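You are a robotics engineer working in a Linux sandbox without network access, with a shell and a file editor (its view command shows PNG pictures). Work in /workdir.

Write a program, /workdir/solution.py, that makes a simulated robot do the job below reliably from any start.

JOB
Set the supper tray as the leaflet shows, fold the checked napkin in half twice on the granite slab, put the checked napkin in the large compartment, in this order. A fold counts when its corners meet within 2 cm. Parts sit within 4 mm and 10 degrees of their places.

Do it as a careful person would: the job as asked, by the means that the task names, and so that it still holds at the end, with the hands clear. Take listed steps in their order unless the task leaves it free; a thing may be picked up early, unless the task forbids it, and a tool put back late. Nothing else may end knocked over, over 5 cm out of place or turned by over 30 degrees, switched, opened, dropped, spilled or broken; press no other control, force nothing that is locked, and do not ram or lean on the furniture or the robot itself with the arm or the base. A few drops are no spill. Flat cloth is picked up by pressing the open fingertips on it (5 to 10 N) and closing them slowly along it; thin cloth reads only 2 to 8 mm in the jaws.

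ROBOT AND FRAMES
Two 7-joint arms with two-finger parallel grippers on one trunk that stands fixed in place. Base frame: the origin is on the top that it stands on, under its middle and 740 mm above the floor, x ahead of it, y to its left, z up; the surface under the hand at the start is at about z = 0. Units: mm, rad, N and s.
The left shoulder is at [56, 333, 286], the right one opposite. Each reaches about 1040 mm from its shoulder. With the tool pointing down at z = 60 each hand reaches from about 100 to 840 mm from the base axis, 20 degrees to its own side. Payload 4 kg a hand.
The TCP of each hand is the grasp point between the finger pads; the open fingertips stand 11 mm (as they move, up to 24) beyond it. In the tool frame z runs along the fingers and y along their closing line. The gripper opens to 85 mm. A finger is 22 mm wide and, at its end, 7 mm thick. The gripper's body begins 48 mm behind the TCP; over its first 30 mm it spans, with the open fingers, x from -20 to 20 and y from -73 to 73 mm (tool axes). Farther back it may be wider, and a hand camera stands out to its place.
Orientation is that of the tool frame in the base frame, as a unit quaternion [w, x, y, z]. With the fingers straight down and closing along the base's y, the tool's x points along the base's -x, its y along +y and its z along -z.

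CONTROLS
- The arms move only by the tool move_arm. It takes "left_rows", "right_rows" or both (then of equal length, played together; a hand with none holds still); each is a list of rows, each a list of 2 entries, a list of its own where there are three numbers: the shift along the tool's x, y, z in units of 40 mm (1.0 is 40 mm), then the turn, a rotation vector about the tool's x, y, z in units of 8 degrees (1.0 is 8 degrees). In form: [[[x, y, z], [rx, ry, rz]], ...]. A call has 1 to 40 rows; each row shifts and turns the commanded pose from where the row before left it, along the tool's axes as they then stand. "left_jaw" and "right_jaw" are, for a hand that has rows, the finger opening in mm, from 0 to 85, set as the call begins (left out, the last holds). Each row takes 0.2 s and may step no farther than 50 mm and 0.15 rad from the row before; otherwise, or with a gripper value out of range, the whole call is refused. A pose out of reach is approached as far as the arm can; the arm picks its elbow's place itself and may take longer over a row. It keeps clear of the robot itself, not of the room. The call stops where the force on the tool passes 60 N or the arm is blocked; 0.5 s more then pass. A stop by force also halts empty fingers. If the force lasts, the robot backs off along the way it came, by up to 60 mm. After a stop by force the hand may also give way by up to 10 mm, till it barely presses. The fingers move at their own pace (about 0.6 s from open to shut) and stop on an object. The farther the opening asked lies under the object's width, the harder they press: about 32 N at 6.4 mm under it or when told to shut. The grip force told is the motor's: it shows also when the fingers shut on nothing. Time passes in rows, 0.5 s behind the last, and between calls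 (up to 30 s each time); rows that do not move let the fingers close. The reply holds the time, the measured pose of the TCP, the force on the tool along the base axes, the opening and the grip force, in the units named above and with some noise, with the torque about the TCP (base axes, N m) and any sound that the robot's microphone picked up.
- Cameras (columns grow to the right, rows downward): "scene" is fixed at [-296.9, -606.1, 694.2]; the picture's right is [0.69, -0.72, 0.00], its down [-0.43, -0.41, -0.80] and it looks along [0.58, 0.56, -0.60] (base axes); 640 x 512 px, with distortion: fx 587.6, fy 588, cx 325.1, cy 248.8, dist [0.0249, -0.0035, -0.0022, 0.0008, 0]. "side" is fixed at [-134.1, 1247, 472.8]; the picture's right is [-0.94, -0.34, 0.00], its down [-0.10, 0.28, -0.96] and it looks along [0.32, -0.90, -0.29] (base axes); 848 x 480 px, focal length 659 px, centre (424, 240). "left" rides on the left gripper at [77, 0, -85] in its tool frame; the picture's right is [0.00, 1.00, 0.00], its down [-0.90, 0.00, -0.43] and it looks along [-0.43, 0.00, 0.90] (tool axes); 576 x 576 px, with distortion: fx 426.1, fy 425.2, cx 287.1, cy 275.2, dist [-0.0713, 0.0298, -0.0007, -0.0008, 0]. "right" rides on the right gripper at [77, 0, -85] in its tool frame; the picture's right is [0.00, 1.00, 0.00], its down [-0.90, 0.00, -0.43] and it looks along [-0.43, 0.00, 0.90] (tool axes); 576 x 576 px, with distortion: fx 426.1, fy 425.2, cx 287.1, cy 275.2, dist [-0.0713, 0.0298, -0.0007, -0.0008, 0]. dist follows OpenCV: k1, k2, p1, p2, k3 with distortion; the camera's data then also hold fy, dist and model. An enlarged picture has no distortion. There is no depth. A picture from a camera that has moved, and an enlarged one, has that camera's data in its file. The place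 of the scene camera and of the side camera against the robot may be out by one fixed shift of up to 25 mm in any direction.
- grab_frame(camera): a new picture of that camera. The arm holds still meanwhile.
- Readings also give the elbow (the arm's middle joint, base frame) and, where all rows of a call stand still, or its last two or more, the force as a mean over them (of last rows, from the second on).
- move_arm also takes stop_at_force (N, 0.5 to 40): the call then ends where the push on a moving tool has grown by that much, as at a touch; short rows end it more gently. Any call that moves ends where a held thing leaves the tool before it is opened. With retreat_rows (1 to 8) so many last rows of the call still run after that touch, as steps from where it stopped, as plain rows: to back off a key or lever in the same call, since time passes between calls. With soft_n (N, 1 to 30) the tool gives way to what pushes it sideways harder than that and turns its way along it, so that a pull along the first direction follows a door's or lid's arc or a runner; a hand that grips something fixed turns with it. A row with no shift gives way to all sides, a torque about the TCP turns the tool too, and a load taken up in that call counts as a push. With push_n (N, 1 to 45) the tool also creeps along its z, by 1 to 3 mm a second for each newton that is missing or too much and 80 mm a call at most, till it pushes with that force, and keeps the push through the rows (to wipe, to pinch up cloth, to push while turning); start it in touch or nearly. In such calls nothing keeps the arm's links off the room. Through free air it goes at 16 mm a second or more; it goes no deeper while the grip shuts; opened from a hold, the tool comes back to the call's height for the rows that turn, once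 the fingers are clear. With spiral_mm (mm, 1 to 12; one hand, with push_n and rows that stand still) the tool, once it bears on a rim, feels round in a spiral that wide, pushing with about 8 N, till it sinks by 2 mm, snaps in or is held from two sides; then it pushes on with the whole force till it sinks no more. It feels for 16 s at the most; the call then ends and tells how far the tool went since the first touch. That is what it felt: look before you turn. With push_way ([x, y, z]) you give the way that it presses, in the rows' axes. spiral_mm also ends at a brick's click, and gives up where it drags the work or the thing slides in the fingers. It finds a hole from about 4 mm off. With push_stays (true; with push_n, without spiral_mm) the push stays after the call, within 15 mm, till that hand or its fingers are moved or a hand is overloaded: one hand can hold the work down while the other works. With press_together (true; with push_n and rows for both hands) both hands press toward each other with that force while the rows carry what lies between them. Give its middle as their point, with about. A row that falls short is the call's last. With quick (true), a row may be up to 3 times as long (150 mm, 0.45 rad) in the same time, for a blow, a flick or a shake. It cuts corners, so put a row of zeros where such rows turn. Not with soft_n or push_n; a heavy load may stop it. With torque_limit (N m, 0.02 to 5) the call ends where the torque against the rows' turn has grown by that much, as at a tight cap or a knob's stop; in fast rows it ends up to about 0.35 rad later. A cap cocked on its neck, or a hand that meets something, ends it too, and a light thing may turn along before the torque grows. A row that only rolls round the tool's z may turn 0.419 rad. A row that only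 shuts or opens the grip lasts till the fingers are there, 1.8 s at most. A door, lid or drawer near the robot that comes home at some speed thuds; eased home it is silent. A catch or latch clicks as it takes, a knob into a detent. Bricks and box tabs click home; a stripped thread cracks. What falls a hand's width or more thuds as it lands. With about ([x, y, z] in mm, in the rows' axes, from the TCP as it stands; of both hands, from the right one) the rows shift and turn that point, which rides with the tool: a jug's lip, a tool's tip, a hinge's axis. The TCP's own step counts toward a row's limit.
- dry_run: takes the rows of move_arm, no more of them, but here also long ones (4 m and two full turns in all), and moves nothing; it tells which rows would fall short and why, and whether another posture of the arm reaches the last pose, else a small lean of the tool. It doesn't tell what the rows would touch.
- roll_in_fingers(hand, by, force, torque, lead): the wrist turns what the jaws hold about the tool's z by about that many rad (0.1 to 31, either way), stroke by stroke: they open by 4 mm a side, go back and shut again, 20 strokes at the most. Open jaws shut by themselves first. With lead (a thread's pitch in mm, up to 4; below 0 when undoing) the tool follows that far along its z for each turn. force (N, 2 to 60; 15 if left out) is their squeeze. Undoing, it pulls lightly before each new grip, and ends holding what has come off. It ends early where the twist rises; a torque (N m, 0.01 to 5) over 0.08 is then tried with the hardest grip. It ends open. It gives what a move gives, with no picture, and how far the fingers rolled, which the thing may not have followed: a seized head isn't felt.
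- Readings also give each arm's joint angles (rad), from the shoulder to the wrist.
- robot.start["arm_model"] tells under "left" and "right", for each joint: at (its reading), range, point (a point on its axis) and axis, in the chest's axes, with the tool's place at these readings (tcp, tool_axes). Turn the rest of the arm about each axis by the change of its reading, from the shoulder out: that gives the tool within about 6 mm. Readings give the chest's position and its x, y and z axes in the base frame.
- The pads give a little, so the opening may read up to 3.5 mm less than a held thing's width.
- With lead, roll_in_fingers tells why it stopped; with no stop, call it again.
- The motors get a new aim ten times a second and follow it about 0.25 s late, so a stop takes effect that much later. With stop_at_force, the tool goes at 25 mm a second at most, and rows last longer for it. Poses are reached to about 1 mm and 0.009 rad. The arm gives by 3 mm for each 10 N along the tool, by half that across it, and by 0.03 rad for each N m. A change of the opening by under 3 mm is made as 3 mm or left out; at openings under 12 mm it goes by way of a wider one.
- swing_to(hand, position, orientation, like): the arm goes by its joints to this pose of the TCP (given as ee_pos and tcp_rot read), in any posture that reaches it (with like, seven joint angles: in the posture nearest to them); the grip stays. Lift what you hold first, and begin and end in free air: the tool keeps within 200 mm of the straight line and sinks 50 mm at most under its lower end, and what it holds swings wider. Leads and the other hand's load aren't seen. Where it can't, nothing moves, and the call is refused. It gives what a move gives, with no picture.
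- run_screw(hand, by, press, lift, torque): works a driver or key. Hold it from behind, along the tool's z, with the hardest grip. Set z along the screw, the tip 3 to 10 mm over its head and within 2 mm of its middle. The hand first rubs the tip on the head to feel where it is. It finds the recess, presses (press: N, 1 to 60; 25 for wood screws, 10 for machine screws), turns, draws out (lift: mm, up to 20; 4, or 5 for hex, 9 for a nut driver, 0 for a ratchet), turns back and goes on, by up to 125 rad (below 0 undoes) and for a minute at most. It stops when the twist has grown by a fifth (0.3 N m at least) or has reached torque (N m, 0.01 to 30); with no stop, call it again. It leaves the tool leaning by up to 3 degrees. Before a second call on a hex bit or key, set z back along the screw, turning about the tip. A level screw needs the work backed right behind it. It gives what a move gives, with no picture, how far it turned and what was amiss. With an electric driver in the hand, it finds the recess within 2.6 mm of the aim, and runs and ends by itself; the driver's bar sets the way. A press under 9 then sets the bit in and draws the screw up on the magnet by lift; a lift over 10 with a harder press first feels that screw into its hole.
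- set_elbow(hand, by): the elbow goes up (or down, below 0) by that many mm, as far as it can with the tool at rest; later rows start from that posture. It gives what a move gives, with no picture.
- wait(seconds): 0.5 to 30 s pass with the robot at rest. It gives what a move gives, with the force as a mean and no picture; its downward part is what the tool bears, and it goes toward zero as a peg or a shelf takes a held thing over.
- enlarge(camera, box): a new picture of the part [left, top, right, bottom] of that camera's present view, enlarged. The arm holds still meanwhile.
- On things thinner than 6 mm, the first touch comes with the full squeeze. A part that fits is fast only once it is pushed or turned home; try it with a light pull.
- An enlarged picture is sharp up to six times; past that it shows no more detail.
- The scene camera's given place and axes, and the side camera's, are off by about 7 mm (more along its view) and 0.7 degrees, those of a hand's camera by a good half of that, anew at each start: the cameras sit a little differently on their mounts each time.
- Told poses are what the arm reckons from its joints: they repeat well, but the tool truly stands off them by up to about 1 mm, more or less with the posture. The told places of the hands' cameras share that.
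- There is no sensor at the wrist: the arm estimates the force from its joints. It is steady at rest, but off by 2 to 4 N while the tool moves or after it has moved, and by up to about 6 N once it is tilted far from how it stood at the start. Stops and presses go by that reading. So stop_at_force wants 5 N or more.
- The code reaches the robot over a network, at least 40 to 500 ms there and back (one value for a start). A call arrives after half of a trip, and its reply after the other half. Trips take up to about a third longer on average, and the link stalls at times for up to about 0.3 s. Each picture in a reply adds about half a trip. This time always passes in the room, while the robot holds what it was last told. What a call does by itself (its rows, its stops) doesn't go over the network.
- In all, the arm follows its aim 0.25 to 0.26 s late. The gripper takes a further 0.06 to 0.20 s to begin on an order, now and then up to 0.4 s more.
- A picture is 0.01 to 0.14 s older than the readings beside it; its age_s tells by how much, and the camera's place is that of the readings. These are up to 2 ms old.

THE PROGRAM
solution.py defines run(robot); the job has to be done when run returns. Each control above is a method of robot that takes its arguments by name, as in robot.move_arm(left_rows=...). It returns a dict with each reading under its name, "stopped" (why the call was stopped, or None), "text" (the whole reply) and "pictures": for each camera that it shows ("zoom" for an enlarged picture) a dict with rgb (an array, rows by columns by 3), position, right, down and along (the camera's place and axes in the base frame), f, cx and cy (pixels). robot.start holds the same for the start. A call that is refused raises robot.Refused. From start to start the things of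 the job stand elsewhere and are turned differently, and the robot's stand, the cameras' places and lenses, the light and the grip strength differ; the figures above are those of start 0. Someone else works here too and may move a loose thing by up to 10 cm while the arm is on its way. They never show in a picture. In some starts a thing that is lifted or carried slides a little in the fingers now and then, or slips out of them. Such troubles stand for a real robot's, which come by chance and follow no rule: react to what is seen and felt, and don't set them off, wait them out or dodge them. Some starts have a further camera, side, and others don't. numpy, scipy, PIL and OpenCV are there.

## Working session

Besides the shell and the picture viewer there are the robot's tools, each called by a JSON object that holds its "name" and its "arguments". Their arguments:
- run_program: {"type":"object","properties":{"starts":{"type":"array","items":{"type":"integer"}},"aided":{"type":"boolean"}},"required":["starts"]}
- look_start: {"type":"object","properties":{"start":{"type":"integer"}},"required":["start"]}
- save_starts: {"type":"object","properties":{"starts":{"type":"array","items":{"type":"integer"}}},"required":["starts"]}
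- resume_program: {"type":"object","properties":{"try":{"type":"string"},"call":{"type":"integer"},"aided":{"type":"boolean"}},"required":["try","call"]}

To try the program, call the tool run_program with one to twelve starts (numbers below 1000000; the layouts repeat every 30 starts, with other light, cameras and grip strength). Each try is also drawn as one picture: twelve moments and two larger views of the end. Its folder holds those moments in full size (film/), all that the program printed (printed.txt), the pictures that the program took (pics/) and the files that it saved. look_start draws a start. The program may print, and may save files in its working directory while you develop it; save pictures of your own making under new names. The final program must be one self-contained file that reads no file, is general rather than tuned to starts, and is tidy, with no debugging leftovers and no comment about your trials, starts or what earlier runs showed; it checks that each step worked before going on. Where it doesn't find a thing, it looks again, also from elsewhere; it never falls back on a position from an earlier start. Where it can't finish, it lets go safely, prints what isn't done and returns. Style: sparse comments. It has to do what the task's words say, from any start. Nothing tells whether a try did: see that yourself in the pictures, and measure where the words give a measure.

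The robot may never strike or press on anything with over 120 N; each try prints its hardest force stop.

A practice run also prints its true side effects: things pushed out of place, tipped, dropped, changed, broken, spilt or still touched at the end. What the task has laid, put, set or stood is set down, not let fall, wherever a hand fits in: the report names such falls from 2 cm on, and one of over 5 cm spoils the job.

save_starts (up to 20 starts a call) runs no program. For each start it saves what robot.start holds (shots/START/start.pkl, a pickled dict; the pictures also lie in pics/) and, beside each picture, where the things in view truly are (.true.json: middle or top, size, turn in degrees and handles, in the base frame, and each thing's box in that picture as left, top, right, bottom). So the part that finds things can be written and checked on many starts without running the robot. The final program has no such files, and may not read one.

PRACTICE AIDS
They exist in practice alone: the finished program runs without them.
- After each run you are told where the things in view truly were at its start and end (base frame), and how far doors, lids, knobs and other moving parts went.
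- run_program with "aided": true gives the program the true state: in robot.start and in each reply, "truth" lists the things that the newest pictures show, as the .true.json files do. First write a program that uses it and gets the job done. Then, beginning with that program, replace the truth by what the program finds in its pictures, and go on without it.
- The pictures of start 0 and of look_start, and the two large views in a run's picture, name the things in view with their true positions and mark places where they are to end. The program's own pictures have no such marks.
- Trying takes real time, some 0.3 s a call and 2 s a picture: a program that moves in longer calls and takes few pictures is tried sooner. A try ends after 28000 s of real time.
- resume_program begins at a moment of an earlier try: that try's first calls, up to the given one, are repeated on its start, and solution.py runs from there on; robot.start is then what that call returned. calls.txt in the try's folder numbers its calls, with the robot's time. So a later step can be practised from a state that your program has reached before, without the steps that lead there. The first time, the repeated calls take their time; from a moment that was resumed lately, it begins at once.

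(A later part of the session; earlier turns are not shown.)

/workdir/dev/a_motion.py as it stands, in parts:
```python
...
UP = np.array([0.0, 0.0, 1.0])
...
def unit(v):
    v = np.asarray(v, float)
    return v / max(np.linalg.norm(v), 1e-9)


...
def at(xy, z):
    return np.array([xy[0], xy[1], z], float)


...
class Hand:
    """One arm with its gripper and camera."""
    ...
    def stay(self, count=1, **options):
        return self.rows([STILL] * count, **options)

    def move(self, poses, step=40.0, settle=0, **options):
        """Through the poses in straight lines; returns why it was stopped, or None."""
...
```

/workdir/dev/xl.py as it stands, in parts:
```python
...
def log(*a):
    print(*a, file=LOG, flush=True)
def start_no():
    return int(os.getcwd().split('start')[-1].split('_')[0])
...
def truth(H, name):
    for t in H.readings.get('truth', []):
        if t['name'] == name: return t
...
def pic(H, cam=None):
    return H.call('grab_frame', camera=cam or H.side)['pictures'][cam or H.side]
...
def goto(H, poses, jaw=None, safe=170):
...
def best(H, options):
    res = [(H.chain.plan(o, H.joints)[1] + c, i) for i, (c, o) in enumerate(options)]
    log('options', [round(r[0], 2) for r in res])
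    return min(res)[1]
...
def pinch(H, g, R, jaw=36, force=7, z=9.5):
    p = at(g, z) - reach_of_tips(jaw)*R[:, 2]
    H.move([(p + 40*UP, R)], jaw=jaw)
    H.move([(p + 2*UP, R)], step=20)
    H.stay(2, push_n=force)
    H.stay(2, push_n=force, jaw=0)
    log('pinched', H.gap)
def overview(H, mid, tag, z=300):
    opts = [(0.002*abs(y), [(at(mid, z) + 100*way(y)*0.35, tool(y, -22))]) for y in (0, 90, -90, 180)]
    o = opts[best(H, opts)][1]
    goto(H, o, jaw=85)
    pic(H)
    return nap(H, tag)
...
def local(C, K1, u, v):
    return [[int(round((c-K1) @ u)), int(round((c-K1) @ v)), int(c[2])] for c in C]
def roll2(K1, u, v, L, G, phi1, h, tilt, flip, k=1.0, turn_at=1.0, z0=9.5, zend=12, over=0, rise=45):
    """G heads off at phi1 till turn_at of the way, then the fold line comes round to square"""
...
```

View /workdir/tmp/m1.png

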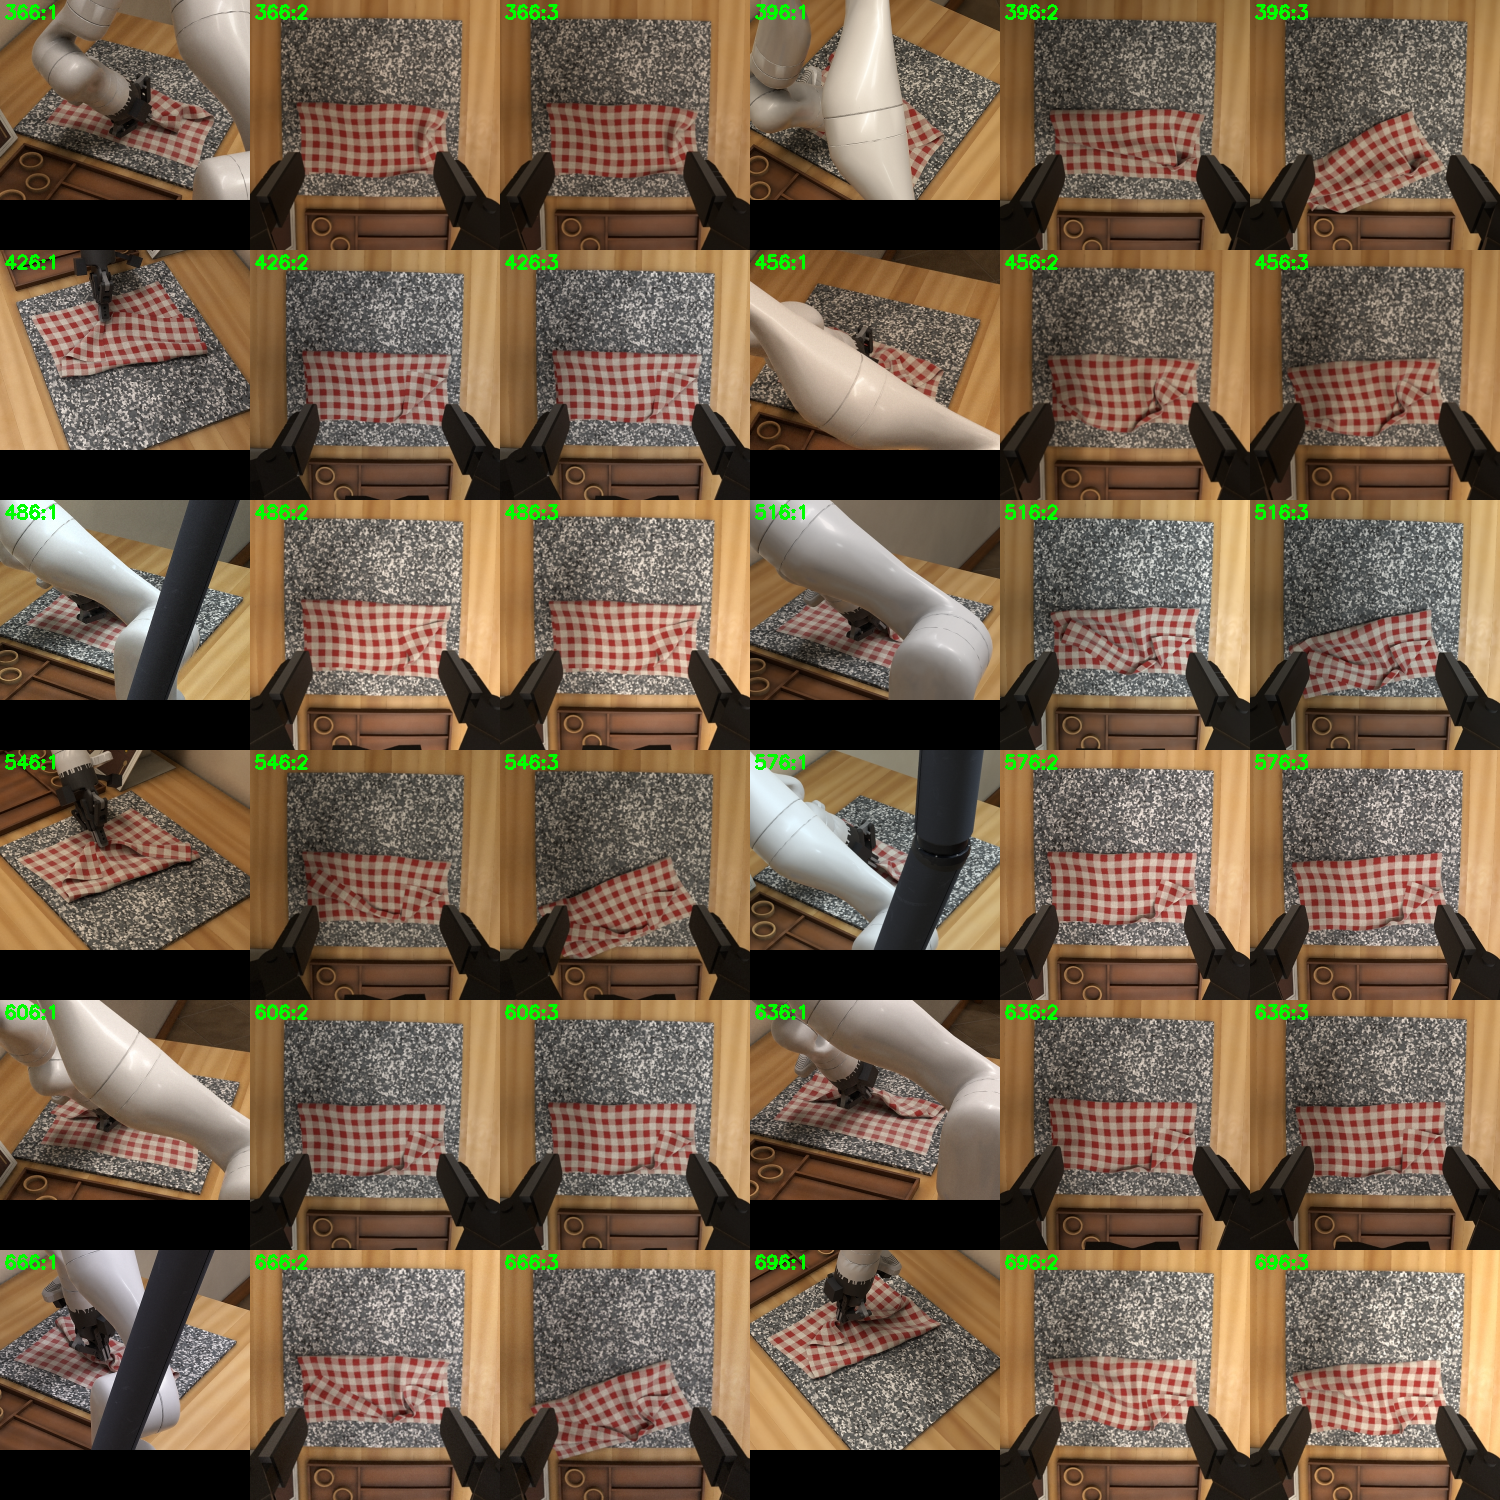

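```bash
cd /workdir && cat > dev/x8.py <<'EOF'
VAR = [(35, 28, 14, 45, 45), (45, 28, 14, 45, 45), (55, 28, 14, 45, 45), (65, 28, 14, 45, 45), (45, 28, 22, 45, 45), (45, 28, 14, 45, 28),
       (55, 34, 14, 45, 28), (45, 28, 14, 25, 28), (55, 24, 14, 45, 28), (45, 34, 14, 45, 45)]
VAR2 = [(45, 20, 20, 45, 40), (60, 15, 20, 45, 40), (75, 0, 25, 45, 45), (45, 25, 30, 45, 45), (30, 20, 20, 45, 40)]
def release(H):
    H.stay(1, jaw=22)
    p, R = H.pose
    H.move([(p - 25*R[:, 2], R), (p - 25*R[:, 2] + 70*UP, R)], step=25)
def run(robot):
    H = Hand(robot, dict(robot.start), 'right'); s = start_no()
    C = np.array([[209, -634, 9], [202, -958, 9], [525, -972, 9], [532, -648, 9.]]); mid = C.mean(0)
    i = (s//30) % 10; log('variant', VAR[i], VAR2[i % 5])
    NL, NR, FR, FL = C
    K1, K2 = NR, FR; u = unit(K2-K1); v = np.cross(UP, u); L = 323
    a, phi1, h, tilt, rise = VAR[i]
    centre = K1 + a*u + 13*v
    opts = [(0, roll2(K1 - 20*v, u, v, L, (a, 33), phi1, h, tilt, f, 0.6, 1, rise=rise, zend=10)) for f in (90, -90)]
    W = opts[best(H, opts)][1]
    goto(H, W, jaw=36, safe=130)
    pinch(H, centre, W[0][1], 36, 7, 9.5)
    def note(tag):
        t = truth(H, 'checked napkin'); c = np.array(t['own_corners'])
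        log('LOC', tag, local(c[[1, 2, 0, 3]], K1, u, v), t['top_z'], t['lies_open']); return c
    H.move(W[1:7], step=25); pic(H); note('b')
    H.move(W[7:], step=25); pic(H); note('c')
    release(H)
    overview(H, mid, 'one'); c = note('end')
    a, phi1, h, tilt, rise = VAR2[i % 5]
    k1 = c[3].copy(); v2 = unit(at(c[0] - c[3], 0)); u2 = np.cross(UP, v2)
    centre = k1 + a*u2 + 13*v2
    opts = [(0, roll2(k1 - 20*v2, u2, v2, L, (a, 33), phi1, h, tilt, f, 0.0, 0.5, rise=rise, zend=16)) for f in (90, -90)]
    W = opts[best(H, opts)][1]
    goto(H, W, jaw=36, safe=130)
    pinch(H, centre, W[0][1], 36, 7, 11.5)
    H.move(W[1:7], step=25); pic(H); note('b')
    H.move(W[7:], step=25); pic(H); note('c')
    release(H)
    overview(H, at(mid + 80*v, 0), 'two'); c = note('two')
EOF
cat dev/a_motion.py dev/xl.py dev/x8.py > solution.py && cat > tmp/sum.sh <<'EOF'
#!/bin/bash
# sum.sh RUN
for d in $(ls -d /workdir/runs/$1_start* | sort -t t -k3 -V); do echo "== ${d##*start}"; grep -E "^variant|^pinched|^LOC|^ERR|stopped|reach,|Trace|Error" $d/log.txt | sed -E 's/^[0-9.]+ move_arm.*\[.(stopped|right hand|left hand)/\1/' | cut -c1-${2:-160}; done
EOF
chmod +x tmp/sum.sh
```

```text
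(no output)
```

{"name": "run_program", "arguments": {"starts": [901,931,961,991,1021,1051,1081,1111,1141,1171], "aided": true}}

```text
start 901: the program ran to its end; ended at 62 s after 30 calls; force stops 0; side effects: none; picture: runs/011_start901/film.png
truly, at the start (base frame, mm): soup cup middle [119.0, -215.0, 34.0], turned -61.0 degrees; soup cup cover middle [304.0, -238.0, 17.0], turned -103.0 degrees; salt pot middle [503.0, -54.0, 27.0], turned 155.0 degrees; pepper pot middle [505.0, -152.0, 27.0], turned -71.0 degrees; relish dish middle [434.0, -202.0, 16.0], turned -82.0 degrees; beech soup spoon middle [233.0, -122.0, 7.0], turned -121.0 degrees; checked napkin middle [371.0, -806.0, 8.0], its own corners [[209.0, -634.0, 9.0], [202.0, -958.0, 9.0], [525.0, -972.0, 9.0], [532.0, -648.0, 9.0]], 100% lying open; granite slab top [371.0, -806.0, 8.0], turned -91.0 degrees; large compartment top [301.0, -404.0, 6.0], turned -91.0 degrees; empanada middle [422.0, 59.0, 23.0], turned -88.0 degrees; empanada middle [340.0, 60.0, 23.0], turned -97.0 degrees; walnut board middle [340.0, 60.0, 6.0], turned -91.0 degrees; empanada middle [258.0, 61.0, 23.0], turned -86.0 degrees; supper tray middle [357.0, -435.0, 9.0], turned -91.0 degrees; leaflet middle [646.0, -390.0, 133.0], turned -91.0 degrees; white pizza box inner wall middle [352.0, 198.0, 2.0], turned to 0.0 degrees (shut 90.0, open 0.0)
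truly, at the end (base frame, mm): soup cup middle [119.0, -215.0, 34.0], turned -61.0 degrees; soup cup cover middle [304.0, -238.0, 17.0], turned -103.0 degrees; salt pot middle [503.0, -54.0, 27.0], turned 155.0 degrees; pepper pot middle [505.0, -152.0, 27.0], turned -71.0 degrees; relish dish middle [434.0, -202.0, 16.0], turned -82.0 degrees; beech soup spoon middle [233.0, -122.0, 7.0], turned -121.0 degrees; checked napkin middle [290.0, -725.0, 16.0], its own corners [[214.0, -632.0, 9.0], [243.0, -640.0, 10.0], [237.0, -685.0, 11.0], [231.0, -641.0, 23.0]], 26% lying open; granite slab top [371.0, -806.0, 8.0], turned -91.0 degrees; large compartment top [301.0, -404.0, 6.0], turned -91.0 degrees; empanada middle [422.0, 59.0, 23.0], turned -88.0 degrees; empanada middle [340.0, 60.0, 23.0], turned -97.0 degrees; walnut board middle [340.0, 60.0, 6.0], turned -91.0 degrees; empanada middle [258.0, 61.0, 23.0], turned -86.0 degrees; white pizza box inner wall middle [352.0, 198.0, 2.0], turned to 0.0 degrees (shut 90.0, open 0.0); white pizza box wall top middle [352.0, 225.0, 2.0], turned to -0.0 degrees (shut 90.0, open 0.0); white pizza box front wall middle [353.0, 252.0, 2.0], turned to -0.0 degrees (shut 90.0, open 0.0)
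truly, parts that move: white pizza box inner wall turns from 90 (shut) to 0 (open) degrees: 0 at the start, 0 to 0 on the way, 0 at the end; white pizza box wall top turns from 90 (shut) to 0 (open) degrees: -0 at the start, -0 to -0 on the way, -0 at the end; white pizza box front wall turns from 90 (shut) to 0 (open) degrees: -0 at the start, -0 to -0 on the way, -0 at the end

start 931: the program ran to its end; ended at 66 s after 30 calls; force stops 0; side effects: none; picture: runs/011_start931/film.png
truly, at the start (base frame, mm): soup cup middle [119.0, -215.0, 34.0], turned -61.0 degrees; soup cup cover middle [304.0, -238.0, 17.0], turned -103.0 degrees; salt pot middle [503.0, -54.0, 27.0], turned 155.0 degrees; pepper pot middle [505.0, -152.0, 27.0], turned -71.0 degrees; relish dish middle [434.0, -202.0, 16.0], turned -82.0 degrees; beech soup spoon middle [233.0, -122.0, 7.0], turned -121.0 degrees; checked napkin middle [371.0, -806.0, 8.0], its own corners [[209.0, -634.0, 9.0], [202.0, -958.0, 9.0], [525.0, -972.0, 9.0], [532.0, -648.0, 9.0]], 100% lying open; granite slab top [371.0, -806.0, 8.0], turned -91.0 degrees; large compartment top [301.0, -404.0, 6.0], turned -91.0 degrees; empanada middle [422.0, 59.0, 23.0], turned -88.0 degrees; supper tray middle [357.0, -435.0, 9.0], turned -91.0 degrees; leaflet middle [646.0, -390.0, 133.0], turned -91.0 degrees; empanada middle [340.0, 60.0, 23.0], turned -97.0 degrees; walnut board middle [340.0, 60.0, 6.0], turned -91.0 degrees; empanada middle [258.0, 61.0, 23.0], turned -86.0 degrees; white pizza box right front ear middle [468.0, 249.0, 2.0], turned to -0.0 degrees (shut 90.0, open 0.0)
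truly, at the end (base frame, mm): soup cup middle [119.0, -215.0, 34.0], turned -61.0 degrees; soup cup cover middle [304.0, -238.0, 17.0], turned -103.0 degrees; salt pot middle [503.0, -54.0, 27.0], turned 155.0 degrees; pepper pot middle [505.0, -152.0, 27.0], turned -71.0 degrees; relish dish middle [434.0, -202.0, 16.0], turned -82.0 degrees; beech soup spoon middle [233.0, -122.0, 7.0], turned -121.0 degrees; checked napkin middle [295.0, -743.0, 19.0], its own corners [[205.0, -644.0, 9.0], [243.0, -643.0, 13.0], [306.0, -834.0, 10.0], [226.0, -653.0, 21.0]], 28% lying open; granite slab top [371.0, -806.0, 8.0], turned -91.0 degrees; large compartment top [301.0, -404.0, 6.0], turned -91.0 degrees; empanada middle [422.0, 59.0, 23.0], turned -88.0 degrees; empanada middle [340.0, 60.0, 23.0], turned -97.0 degrees; walnut board middle [340.0, 60.0, 6.0], turned -91.0 degrees; supper tray middle [357.0, -435.0, 9.0], turned -91.0 degrees; empanada middle [258.0, 61.0, 23.0], turned -86.0 degrees; leaflet middle [646.0, -390.0, 133.0], turned -91.0 degrees; white pizza box right front ear middle [468.0, 249.0, 2.0], turned to -0.0 degrees (shut 90.0, open 0.0)
truly, parts that move: white pizza box right front ear turns from 90 (shut) to 0 (open) degrees: -0 at the start, -0 to -0 on the way, -0 at the end; white pizza box inner wall turns from 90 (shut) to 0 (open) degrees: 0 at the start, 0 to 0 on the way, 0 at the end

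start 961: the program ran to its end; ended at 56 s after 30 calls; force stops 0; side effects: none; picture: runs/011_start961/film.png
truly, at the start (base frame, mm): soup cup middle [119.0, -215.0, 34.0], turned -61.0 degrees; soup cup cover middle [304.0, -238.0, 17.0], turned -103.0 degrees; salt pot middle [503.0, -54.0, 27.0], turned 155.0 degrees; pepper pot middle [505.0, -152.0, 27.0], turned -71.0 degrees; relish dish middle [434.0, -202.0, 16.0], turned -82.0 degrees; beech soup spoon middle [233.0, -122.0, 7.0], turned -121.0 degrees; checked napkin middle [371.0, -806.0, 8.0], its own corners [[209.0, -634.0, 9.0], [202.0, -958.0, 9.0], [525.0, -972.0, 9.0], [532.0, -648.0, 9.0]], 100% lying open; granite slab top [371.0, -806.0, 8.0], turned -91.0 degrees; large compartment top [301.0, -404.0, 6.0], turned -91.0 degrees; empanada middle [422.0, 59.0, 23.0], turned -88.0 degrees; supper tray middle [357.0, -435.0, 9.0], turned -91.0 degrees; empanada middle [340.0, 60.0, 23.0], turned -97.0 degrees; walnut board middle [340.0, 60.0, 6.0], turned -91.0 degrees; leaflet middle [646.0, -390.0, 133.0], turned -91.0 degrees; empanada middle [258.0, 61.0, 23.0], turned -86.0 degrees; white pizza box right front ear middle [468.0, 249.0, 2.0], turned to -0.0 degrees (shut 90.0, open 0.0)
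truly, at the end (base frame, mm): soup cup middle [119.0, -215.0, 34.0], turned -61.0 degrees; soup cup cover middle [304.0, -238.0, 17.0], turned -103.0 degrees; salt pot middle [503.0, -54.0, 27.0], turned 155.0 degrees; pepper pot middle [505.0, -152.0, 27.0], turned -71.0 degrees; relish dish middle [434.0, -202.0, 16.0], turned -82.0 degrees; beech soup spoon middle [233.0, -122.0, 7.0], turned -121.0 degrees; checked napkin middle [297.0, -748.0, 19.0], its own corners [[209.0, -650.0, 9.0], [248.0, -647.0, 11.0], [325.0, -787.0, 11.0], [223.0, -656.0, 16.0]], 26% lying open; granite slab top [371.0, -806.0, 8.0], turned -91.0 degrees; large compartment top [301.0, -404.0, 6.0], turned -91.0 degrees; empanada middle [422.0, 59.0, 23.0], turned -88.0 degrees; empanada middle [340.0, 60.0, 23.0], turned -97.0 degrees; supper tray middle [357.0, -435.0, 9.0], turned -91.0 degrees; walnut board middle [340.0, 60.0, 6.0], turned -91.0 degrees; empanada middle [258.0, 61.0, 23.0], turned -86.0 degrees; white pizza box right front ear middle [468.0, 249.0, 2.0], turned to -0.0 degrees (shut 90.0, open 0.0); white pizza box inner wall middle [352.0, 198.0, 2.0], turned to 0.0 degrees (shut 90.0, open 0.0)
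truly, parts that move: white pizza box right front ear turns from 90 (shut) to 0 (open) degrees: -0 at the start, -0 to -0 on the way, -0 at the end; white pizza box inner wall turns from 90 (shut) to 0 (open) degrees: 0 at the start, 0 to 0 on the way, 0 at the end

start 991: the program ran to its end; ended at 63 s after 30 calls; force stops 0; side effects: none; picture: runs/011_start991/film.png
truly, at the start (base frame, mm): soup cup middle [119.0, -215.0, 34.0], turned -61.0 degrees; soup cup cover middle [304.0, -238.0, 17.0], turned -103.0 degrees; salt pot middle [503.0, -54.0, 27.0], turned 155.0 degrees; pepper pot middle [505.0, -152.0, 27.0], turned -71.0 degrees; relish dish middle [434.0, -202.0, 16.0], turned -82.0 degrees; beech soup spoon middle [233.0, -122.0, 7.0], turned -121.0 degrees; checked napkin middle [371.0, -806.0, 8.0], its own corners [[209.0, -634.0, 9.0], [202.0, -958.0, 9.0], [525.0, -972.0, 9.0], [532.0, -648.0, 9.0]], 100% lying open; granite slab top [371.0, -806.0, 8.0], turned -91.0 degrees; large compartment top [301.0, -404.0, 6.0], turned -91.0 degrees; empanada middle [422.0, 59.0, 23.0], turned -88.0 degrees; leaflet middle [646.0, -390.0, 133.0], turned -91.0 degrees; supper tray middle [357.0, -435.0, 9.0], turned -91.0 degrees; empanada middle [340.0, 60.0, 23.0], turned -97.0 degrees; walnut board middle [340.0, 60.0, 6.0], turned -91.0 degrees; empanada middle [258.0, 61.0, 23.0], turned -86.0 degrees; white pizza box right front ear middle [468.0, 249.0, 2.0], turned to -0.0 degrees (shut 90.0, open 0.0)
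truly, at the end (base frame, mm): soup cup middle [119.0, -215.0, 34.0], turned -61.0 degrees; soup cup cover middle [304.0, -238.0, 17.0], turned -103.0 degrees; salt pot middle [503.0, -54.0, 27.0], turned 155.0 degrees; pepper pot middle [505.0, -152.0, 27.0], turned -71.0 degrees; relish dish middle [434.0, -202.0, 16.0], turned -82.0 degrees; beech soup spoon middle [233.0, -122.0, 7.0], turned -121.0 degrees; checked napkin middle [331.0, -726.0, 16.0], its own corners [[219.0, -632.0, 9.0], [231.0, -659.0, 10.0], [241.0, -670.0, 25.0], [499.0, -656.0, 9.0]], 38% lying open; granite slab top [371.0, -806.0, 8.0], turned -91.0 degrees; large compartment top [301.0, -404.0, 6.0], turned -91.0 degrees; empanada middle [422.0, 59.0, 23.0], turned -88.0 degrees; empanada middle [340.0, 60.0, 23.0], turned -97.0 degrees; walnut board middle [340.0, 60.0, 6.0], turned -91.0 degrees; supper tray middle [357.0, -435.0, 9.0], turned -91.0 degrees; empanada middle [258.0, 61.0, 23.0], turned -86.0 degrees; white pizza box right front ear middle [468.0, 249.0, 2.0], turned to -0.0 degrees (shut 90.0, open 0.0); white pizza box inner wall middle [352.0, 198.0, 2.0], turned to 0.0 degrees (shut 90.0, open 0.0)
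truly, parts that move: white pizza box right front ear turns from 90 (shut) to 0 (open) degrees: -0 at the start, -0 to -0 on the way, -0 at the end; white pizza box inner wall turns from 90 (shut) to 0 (open) degrees: 0 at the start, 0 to 0 on the way, 0 at the end

start 1021: the program ran to its end; ended at 63 s after 30 calls; force stops 0; side effects: none; picture: runs/011_start1021/film.png
truly, at the start (base frame, mm): soup cup middle [119.0, -215.0, 34.0], turned -61.0 degrees; soup cup cover middle [304.0, -238.0, 17.0], turned -103.0 degrees; salt pot middle [503.0, -54.0, 27.0], turned 155.0 degrees; pepper pot middle [505.0, -152.0, 27.0], turned -71.0 degrees; relish dish middle [434.0, -202.0, 16.0], turned -82.0 degrees; beech soup spoon middle [233.0, -122.0, 7.0], turned -121.0 degrees; checked napkin middle [371.0, -806.0, 8.0], its own corners [[209.0, -634.0, 9.0], [202.0, -958.0, 9.0], [525.0, -972.0, 9.0], [532.0, -648.0, 9.0]], 100% lying open; granite slab top [371.0, -806.0, 8.0], turned -91.0 degrees; large compartment top [301.0, -404.0, 6.0], turned -91.0 degrees; leaflet middle [646.0, -390.0, 133.0], turned -91.0 degrees; empanada middle [340.0, 60.0, 23.0], turned -97.0 degrees; empanada middle [422.0, 59.0, 23.0], turned -88.0 degrees; supper tray middle [357.0, -435.0, 9.0], turned -91.0 degrees; walnut board middle [340.0, 60.0, 6.0], turned -91.0 degrees; empanada middle [258.0, 61.0, 23.0], turned -86.0 degrees; white pizza box inner wall middle [352.0, 198.0, 2.0], turned to 0.0 degrees (shut 90.0, open 0.0)
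truly, at the end (base frame, mm): soup cup middle [119.0, -215.0, 34.0], turned -61.0 degrees; soup cup cover middle [304.0, -238.0, 17.0], turned -103.0 degrees; salt pot middle [503.0, -54.0, 27.0], turned 155.0 degrees; pepper pot middle [505.0, -152.0, 27.0], turned -71.0 degrees; relish dish middle [434.0, -202.0, 16.0], turned -82.0 degrees; beech soup spoon middle [233.0, -122.0, 7.0], turned -121.0 degrees; checked napkin middle [290.0, -723.0, 19.0], its own corners [[199.0, -627.0, 9.0], [233.0, -639.0, 13.0], [286.0, -701.0, 17.0], [240.0, -651.0, 26.0]], 27% lying open; granite slab top [371.0, -806.0, 8.0], turned -91.0 degrees; large compartment top [301.0, -404.0, 6.0], turned -91.0 degrees; empanada middle [340.0, 60.0, 23.0], turned -97.0 degrees; empanada middle [422.0, 59.0, 23.0], turned -88.0 degrees; walnut board middle [340.0, 60.0, 6.0], turned -91.0 degrees; empanada middle [258.0, 61.0, 23.0], turned -86.0 degrees; supper tray middle [357.0, -435.0, 9.0], turned -91.0 degrees; white pizza box inner wall middle [352.0, 198.0, 2.0], turned to 0.0 degrees (shut 90.0, open 0.0); white pizza box wall top middle [352.0, 225.0, 2.0], turned to -0.0 degrees (shut 90.0, open 0.0)
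truly, parts that move: white pizza box inner wall turns from 90 (shut) to 0 (open) degrees: 0 at the start, 0 to 0 on the way, 0 at the end; white pizza box wall top turns from 90 (shut) to 0 (open) degrees: -0 at the start, -0 to -0 on the way, -0 at the end; white pizza box front wall turns from 90 (shut) to 0 (open) degrees: -0 at the start, -0 to -0 on the way, -0 at the end

start 1051: the program ran to its end; ended at 62 s after 30 calls; force stops 0; side effects: none; picture: runs/011_start1051/film.png
truly, at the start (base frame, mm): soup cup middle [119.0, -215.0, 34.0], turned -61.0 degrees; soup cup cover middle [304.0, -238.0, 17.0], turned -103.0 degrees; salt pot middle [503.0, -54.0, 27.0], turned 155.0 degrees; pepper pot middle [505.0, -152.0, 27.0], turned -71.0 degrees; relish dish middle [434.0, -202.0, 16.0], turned -82.0 degrees; beech soup spoon middle [233.0, -122.0, 7.0], turned -121.0 degrees; checked napkin middle [371.0, -806.0, 8.0], its own corners [[209.0, -634.0, 9.0], [202.0, -958.0, 9.0], [525.0, -972.0, 9.0], [532.0, -648.0, 9.0]], 100% lying open; granite slab top [371.0, -806.0, 8.0], turned -91.0 degrees; large compartment top [301.0, -404.0, 6.0], turned -91.0 degrees; empanada middle [340.0, 60.0, 23.0], turned -97.0 degrees; empanada middle [422.0, 59.0, 23.0], turned -88.0 degrees; walnut board middle [340.0, 60.0, 6.0], turned -91.0 degrees; empanada middle [258.0, 61.0, 23.0], turned -86.0 degrees; supper tray middle [357.0, -435.0, 9.0], turned -91.0 degrees; white pizza box inner wall middle [352.0, 198.0, 2.0], turned to 0.0 degrees (shut 90.0, open 0.0); white pizza box wall top middle [352.0, 225.0, 2.0], turned to -0.0 degrees (shut 90.0, open 0.0)
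truly, at the end (base frame, mm): soup cup middle [119.0, -215.0, 34.0], turned -61.0 degrees; soup cup cover middle [304.0, -238.0, 17.0], turned -103.0 degrees; salt pot middle [503.0, -54.0, 27.0], turned 155.0 degrees; pepper pot middle [505.0, -152.0, 27.0], turned -71.0 degrees; relish dish middle [434.0, -202.0, 16.0], turned -82.0 degrees; beech soup spoon middle [233.0, -122.0, 7.0], turned -121.0 degrees; checked napkin middle [300.0, -744.0, 19.0], its own corners [[210.0, -641.0, 9.0], [245.0, -646.0, 10.0], [270.0, -757.0, 12.0], [233.0, -658.0, 23.0]], 27% lying open; granite slab top [371.0, -806.0, 8.0], turned -91.0 degrees; large compartment top [301.0, -404.0, 6.0], turned -91.0 degrees; empanada middle [340.0, 60.0, 23.0], turned -97.0 degrees; empanada middle [422.0, 59.0, 23.0], turned -88.0 degrees; walnut board middle [340.0, 60.0, 6.0], turned -91.0 degrees; empanada middle [258.0, 61.0, 23.0], turned -86.0 degrees; white pizza box inner wall middle [352.0, 198.0, 2.0], turned to 0.0 degrees (shut 90.0, open 0.0); white pizza box wall top middle [352.0, 225.0, 2.0], turned to -0.0 degrees (shut 90.0, open 0.0); supper tray middle [357.0, -435.0, 9.0], turned -91.0 degrees
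truly, parts that move: white pizza box inner wall turns from 90 (shut) to 0 (open) degrees: 0 at the start, 0 to 0 on the way, 0 at the end; white pizza box wall top turns from 90 (shut) to 0 (open) degrees: -0 at the start, -0 to -0 on the way, -0 at the end; white pizza box front wall turns from 90 (shut) to 0 (open) degrees: -0 at the start, -0 to -0 on the way, -0 at the end

start 1081: the program ran to its end; ended at 57 s after 30 calls; force stops 0; side effects: none; picture: runs/011_start1081/film.png
truly, at the start (base frame, mm): soup cup middle [119.0, -215.0, 34.0], turned -61.0 degrees; soup cup cover middle [304.0, -238.0, 17.0], turned -103.0 degrees; salt pot middle [503.0, -54.0, 27.0], turned 155.0 degrees; pepper pot middle [505.0, -152.0, 27.0], turned -71.0 degrees; relish dish middle [434.0, -202.0, 16.0], turned -82.0 degrees; beech soup spoon middle [233.0, -122.0, 7.0], turned -121.0 degrees; checked napkin middle [371.0, -806.0, 8.0], its own corners [[209.0, -634.0, 9.0], [202.0, -958.0, 9.0], [525.0, -972.0, 9.0], [532.0, -648.0, 9.0]], 100% lying open; granite slab top [371.0, -806.0, 8.0], turned -91.0 degrees; large compartment top [301.0, -404.0, 6.0], turned -91.0 degrees; empanada middle [422.0, 59.0, 23.0], turned -88.0 degrees; empanada middle [340.0, 60.0, 23.0], turned -97.0 degrees; walnut board middle [340.0, 60.0, 6.0], turned -91.0 degrees; empanada middle [258.0, 61.0, 23.0], turned -86.0 degrees; supper tray middle [357.0, -435.0, 9.0], turned -91.0 degrees; leaflet middle [646.0, -390.0, 133.0], turned -91.0 degrees; white pizza box inner wall middle [352.0, 198.0, 2.0], turned to 0.0 degrees (shut 90.0, open 0.0)
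truly, at the end (base frame, mm): soup cup middle [119.0, -215.0, 34.0], turned -61.0 degrees; soup cup cover middle [304.0, -238.0, 17.0], turned -103.0 degrees; salt pot middle [503.0, -54.0, 27.0], turned 155.0 degrees; pepper pot middle [505.0, -152.0, 27.0], turned -71.0 degrees; relish dish middle [434.0, -202.0, 16.0], turned -82.0 degrees; beech soup spoon middle [233.0, -122.0, 7.0], turned -121.0 degrees; checked napkin middle [305.0, -742.0, 20.0], its own corners [[211.0, -631.0, 9.0], [243.0, -644.0, 10.0], [338.0, -781.0, 10.0], [245.0, -654.0, 21.0]], 30% lying open; granite slab top [371.0, -806.0, 8.0], turned -91.0 degrees; large compartment top [301.0, -404.0, 6.0], turned -91.0 degrees; empanada middle [422.0, 59.0, 23.0], turned -88.0 degrees; empanada middle [340.0, 60.0, 23.0], turned -97.0 degrees; walnut board middle [340.0, 60.0, 6.0], turned -91.0 degrees; empanada middle [258.0, 61.0, 23.0], turned -86.0 degrees; supper tray middle [357.0, -435.0, 9.0], turned -91.0 degrees; white pizza box inner wall middle [352.0, 198.0, 2.0], turned to 0.0 degrees (shut 90.0, open 0.0); leaflet middle [646.0, -390.0, 133.0], turned -91.0 degrees
truly, parts that move: white pizza box inner wall turns from 90 (shut) to 0 (open) degrees: 0 at the start, 0 to 0 on the way, 0 at the end; white pizza box wall top turns from 90 (shut) to 0 (open) degrees: -0 at the start, -0 to -0 on the way, -0 at the end

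start 1111: the program ran to its end; ended at 44 s after 28 calls; force stops 0; side effects: none; picture: runs/011_start1111/film.png
truly, at the start (base frame, mm): soup cup middle [119.0, -215.0, 34.0], turned -61.0 degrees; soup cup cover middle [304.0, -238.0, 17.0], turned -103.0 degrees; salt pot middle [503.0, -54.0, 27.0], turned 155.0 degrees; pepper pot middle [505.0, -152.0, 27.0], turned -71.0 degrees; relish dish middle [434.0, -202.0, 16.0], turned -82.0 degrees; beech soup spoon middle [233.0, -122.0, 7.0], turned -121.0 degrees; checked napkin middle [371.0, -806.0, 8.0], its own corners [[209.0, -634.0, 9.0], [202.0, -958.0, 9.0], [525.0, -972.0, 9.0], [532.0, -648.0, 9.0]], 100% lying open; granite slab top [371.0, -806.0, 8.0], turned -91.0 degrees; large compartment top [301.0, -404.0, 6.0], turned -91.0 degrees; empanada middle [422.0, 59.0, 23.0], turned -88.0 degrees; supper tray middle [357.0, -435.0, 9.0], turned -91.0 degrees; empanada middle [340.0, 60.0, 23.0], turned -97.0 degrees; leaflet middle [646.0, -390.0, 133.0], turned -91.0 degrees; walnut board middle [340.0, 60.0, 6.0], turned -91.0 degrees; white pizza box inner wall middle [352.0, 198.0, 2.0], turned to 0.0 degrees (shut 90.0, open 0.0)
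truly, at the end (base frame, mm): soup cup middle [119.0, -215.0, 34.0], turned -61.0 degrees; soup cup cover middle [304.0, -238.0, 17.0], turned -103.0 degrees; salt pot middle [503.0, -54.0, 27.0], turned 155.0 degrees; pepper pot middle [505.0, -152.0, 27.0], turned -71.0 degrees; relish dish middle [434.0, -202.0, 16.0], turned -82.0 degrees; beech soup spoon middle [233.0, -122.0, 7.0], turned -121.0 degrees; checked napkin middle [314.0, -733.0, 15.0], its own corners [[196.0, -633.0, 9.0], [234.0, -661.0, 23.0], [245.0, -715.0, 11.0], [491.0, -665.0, 23.0]], 40% lying open; granite slab top [371.0, -806.0, 8.0], turned -91.0 degrees; large compartment top [301.0, -404.0, 6.0], turned -91.0 degrees; empanada middle [422.0, 59.0, 23.0], turned -88.0 degrees; empanada middle [340.0, 60.0, 23.0], turned -97.0 degrees; walnut board middle [340.0, 60.0, 6.0], turned -91.0 degrees; supper tray middle [357.0, -435.0, 9.0], turned -91.0 degrees; leaflet middle [646.0, -390.0, 133.0], turned -91.0 degrees; white pizza box inner wall middle [352.0, 198.0, 2.0], turned to 0.0 degrees (shut 90.0, open 0.0)
truly, parts that move: white pizza box inner wall turns from 90 (shut) to 0 (open) degrees: 0 at the start, 0 to 0 on the way, 0 at the end

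start 1141: the program ran to its end; ended at 64 s after 30 calls; force stops 0; side effects: none; picture: runs/011_start1141/film.png
truly, at the start (base frame, mm): soup cup middle [119.0, -215.0, 34.0], turned -61.0 degrees; soup cup cover middle [304.0, -238.0, 17.0], turned -103.0 degrees; salt pot middle [503.0, -54.0, 27.0], turned 155.0 degrees; pepper pot middle [505.0, -152.0, 27.0], turned -71.0 degrees; relish dish middle [434.0, -202.0, 16.0], turned -82.0 degrees; beech soup spoon middle [233.0, -122.0, 7.0], turned -121.0 degrees; checked napkin middle [371.0, -806.0, 8.0], its own corners [[209.0, -634.0, 9.0], [202.0, -958.0, 9.0], [525.0, -972.0, 9.0], [532.0, -648.0, 9.0]], 100% lying open; granite slab top [371.0, -806.0, 8.0], turned -91.0 degrees; large compartment top [301.0, -404.0, 6.0], turned -91.0 degrees; empanada middle [422.0, 59.0, 23.0], turned -88.0 degrees; empanada middle [340.0, 60.0, 23.0], turned -97.0 degrees; supper tray middle [357.0, -435.0, 9.0], turned -91.0 degrees; walnut board middle [340.0, 60.0, 6.0], turned -91.0 degrees; empanada middle [258.0, 61.0, 23.0], turned -86.0 degrees; leaflet middle [646.0, -390.0, 133.0], turned -91.0 degrees; white pizza box inner wall middle [352.0, 198.0, 2.0], turned to 0.0 degrees (shut 90.0, open 0.0)
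truly, at the end (base frame, mm): soup cup middle [119.0, -215.0, 34.0], turned -61.0 degrees; soup cup cover middle [304.0, -238.0, 17.0], turned -103.0 degrees; salt pot middle [503.0, -54.0, 27.0], turned 155.0 degrees; pepper pot middle [505.0, -152.0, 27.0], turned -71.0 degrees; relish dish middle [434.0, -202.0, 16.0], turned -82.0 degrees; beech soup spoon middle [233.0, -122.0, 7.0], turned -121.0 degrees; checked napkin middle [295.0, -809.0, 12.0], its own corners [[210.0, -639.0, 9.0], [199.0, -957.0, 9.0], [335.0, -950.0, 9.0], [223.0, -658.0, 24.0]], 52% lying open; granite slab top [371.0, -806.0, 8.0], turned -91.0 degrees; large compartment top [301.0, -404.0, 6.0], turned -91.0 degrees; empanada middle [422.0, 59.0, 23.0], turned -88.0 degrees; empanada middle [340.0, 60.0, 23.0], turned -97.0 degrees; walnut board middle [340.0, 60.0, 6.0], turned -91.0 degrees; empanada middle [258.0, 61.0, 23.0], turned -86.0 degrees; supper tray middle [357.0, -435.0, 9.0], turned -91.0 degrees; white pizza box inner wall middle [352.0, 198.0, 2.0], turned to 0.0 degrees (shut 90.0, open 0.0); white pizza box wall top middle [352.0, 225.0, 2.0], turned to -0.0 degrees (shut 90.0, open 0.0)
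truly, parts that move: white pizza box inner wall turns from 90 (shut) to 0 (open) degrees: 0 at the start, 0 to 0 on the way, 0 at the end; white pizza box wall top turns from 90 (shut) to 0 (open) degrees: -0 at the start, -0 to -0 on the way, -0 at the end; white pizza box front wall turns from 90 (shut) to 0 (open) degrees: -0 at the start, -0 to -0 on the way, -0 at the end

start 1171: the program ran to its end; ended at 58 s after 30 calls; force stops 0; side effects: none; picture: runs/011_start1171/film.png
truly, at the start (base frame, mm): soup cup middle [119.0, -215.0, 34.0], turned -61.0 degrees; soup cup cover middle [304.0, -238.0, 17.0], turned -103.0 degrees; salt pot middle [503.0, -54.0, 27.0], turned 155.0 degrees; pepper pot middle [505.0, -152.0, 27.0], turned -71.0 degrees; relish dish middle [434.0, -202.0, 16.0], turned -82.0 degrees; beech soup spoon middle [233.0, -122.0, 7.0], turned -121.0 degrees; checked napkin middle [371.0, -806.0, 8.0], its own corners [[209.0, -634.0, 9.0], [202.0, -958.0, 9.0], [525.0, -972.0, 9.0], [532.0, -648.0, 9.0]], 100% lying open; granite slab top [371.0, -806.0, 8.0], turned -91.0 degrees; large compartment top [301.0, -404.0, 6.0], turned -91.0 degrees; empanada middle [422.0, 59.0, 23.0], turned -88.0 degrees; empanada middle [340.0, 60.0, 23.0], turned -97.0 degrees; walnut board middle [340.0, 60.0, 6.0], turned -91.0 degrees; empanada middle [258.0, 61.0, 23.0], turned -86.0 degrees; supper tray middle [357.0, -435.0, 9.0], turned -91.0 degrees; leaflet middle [646.0, -390.0, 133.0], turned -91.0 degrees; white pizza box inner wall middle [352.0, 198.0, 2.0], turned to 0.0 degrees (shut 90.0, open 0.0)
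truly, at the end (base frame, mm): soup cup middle [119.0, -215.0, 34.0], turned -61.0 degrees; soup cup cover middle [304.0, -238.0, 17.0], turned -103.0 degrees; salt pot middle [503.0, -54.0, 27.0], turned 155.0 degrees; pepper pot middle [505.0, -152.0, 27.0], turned -71.0 degrees; relish dish middle [434.0, -202.0, 16.0], turned -82.0 degrees; beech soup spoon middle [233.0, -122.0, 7.0], turned -121.0 degrees; checked napkin middle [268.0, -736.0, 16.0], its own corners [[170.0, -634.0, 9.0], [201.0, -641.0, 19.0], [226.0, -746.0, 25.0], [238.0, -651.0, 29.0]], 29% lying open; granite slab top [371.0, -806.0, 8.0], turned -91.0 degrees; large compartment top [301.0, -404.0, 6.0], turned -91.0 degrees; empanada middle [422.0, 59.0, 23.0], turned -88.0 degrees; empanada middle [340.0, 60.0, 23.0], turned -97.0 degrees; walnut board middle [340.0, 60.0, 6.0], turned -91.0 degrees; empanada middle [258.0, 61.0, 23.0], turned -86.0 degrees; supper tray middle [357.0, -435.0, 9.0], turned -91.0 degrees; white pizza box inner wall middle [352.0, 198.0, 2.0], turned to 0.0 degrees (shut 90.0, open 0.0); white pizza box wall top middle [352.0, 225.0, 2.0], turned to -0.0 degrees (shut 90.0, open 0.0)
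truly, parts that move: white pizza box inner wall turns from 90 (shut) to 0 (open) degrees: 0 at the start, 0 to 0 on the way, 0 at the end; white pizza box wall top turns from 90 (shut) to 0 (open) degrees: -0 at the start, -0 to -0 on the way, -0 at the end; white pizza box front wall turns from 90 (shut) to 0 (open) degrees: -0 at the start, -0 to -0 on the way, -0 at the end
```

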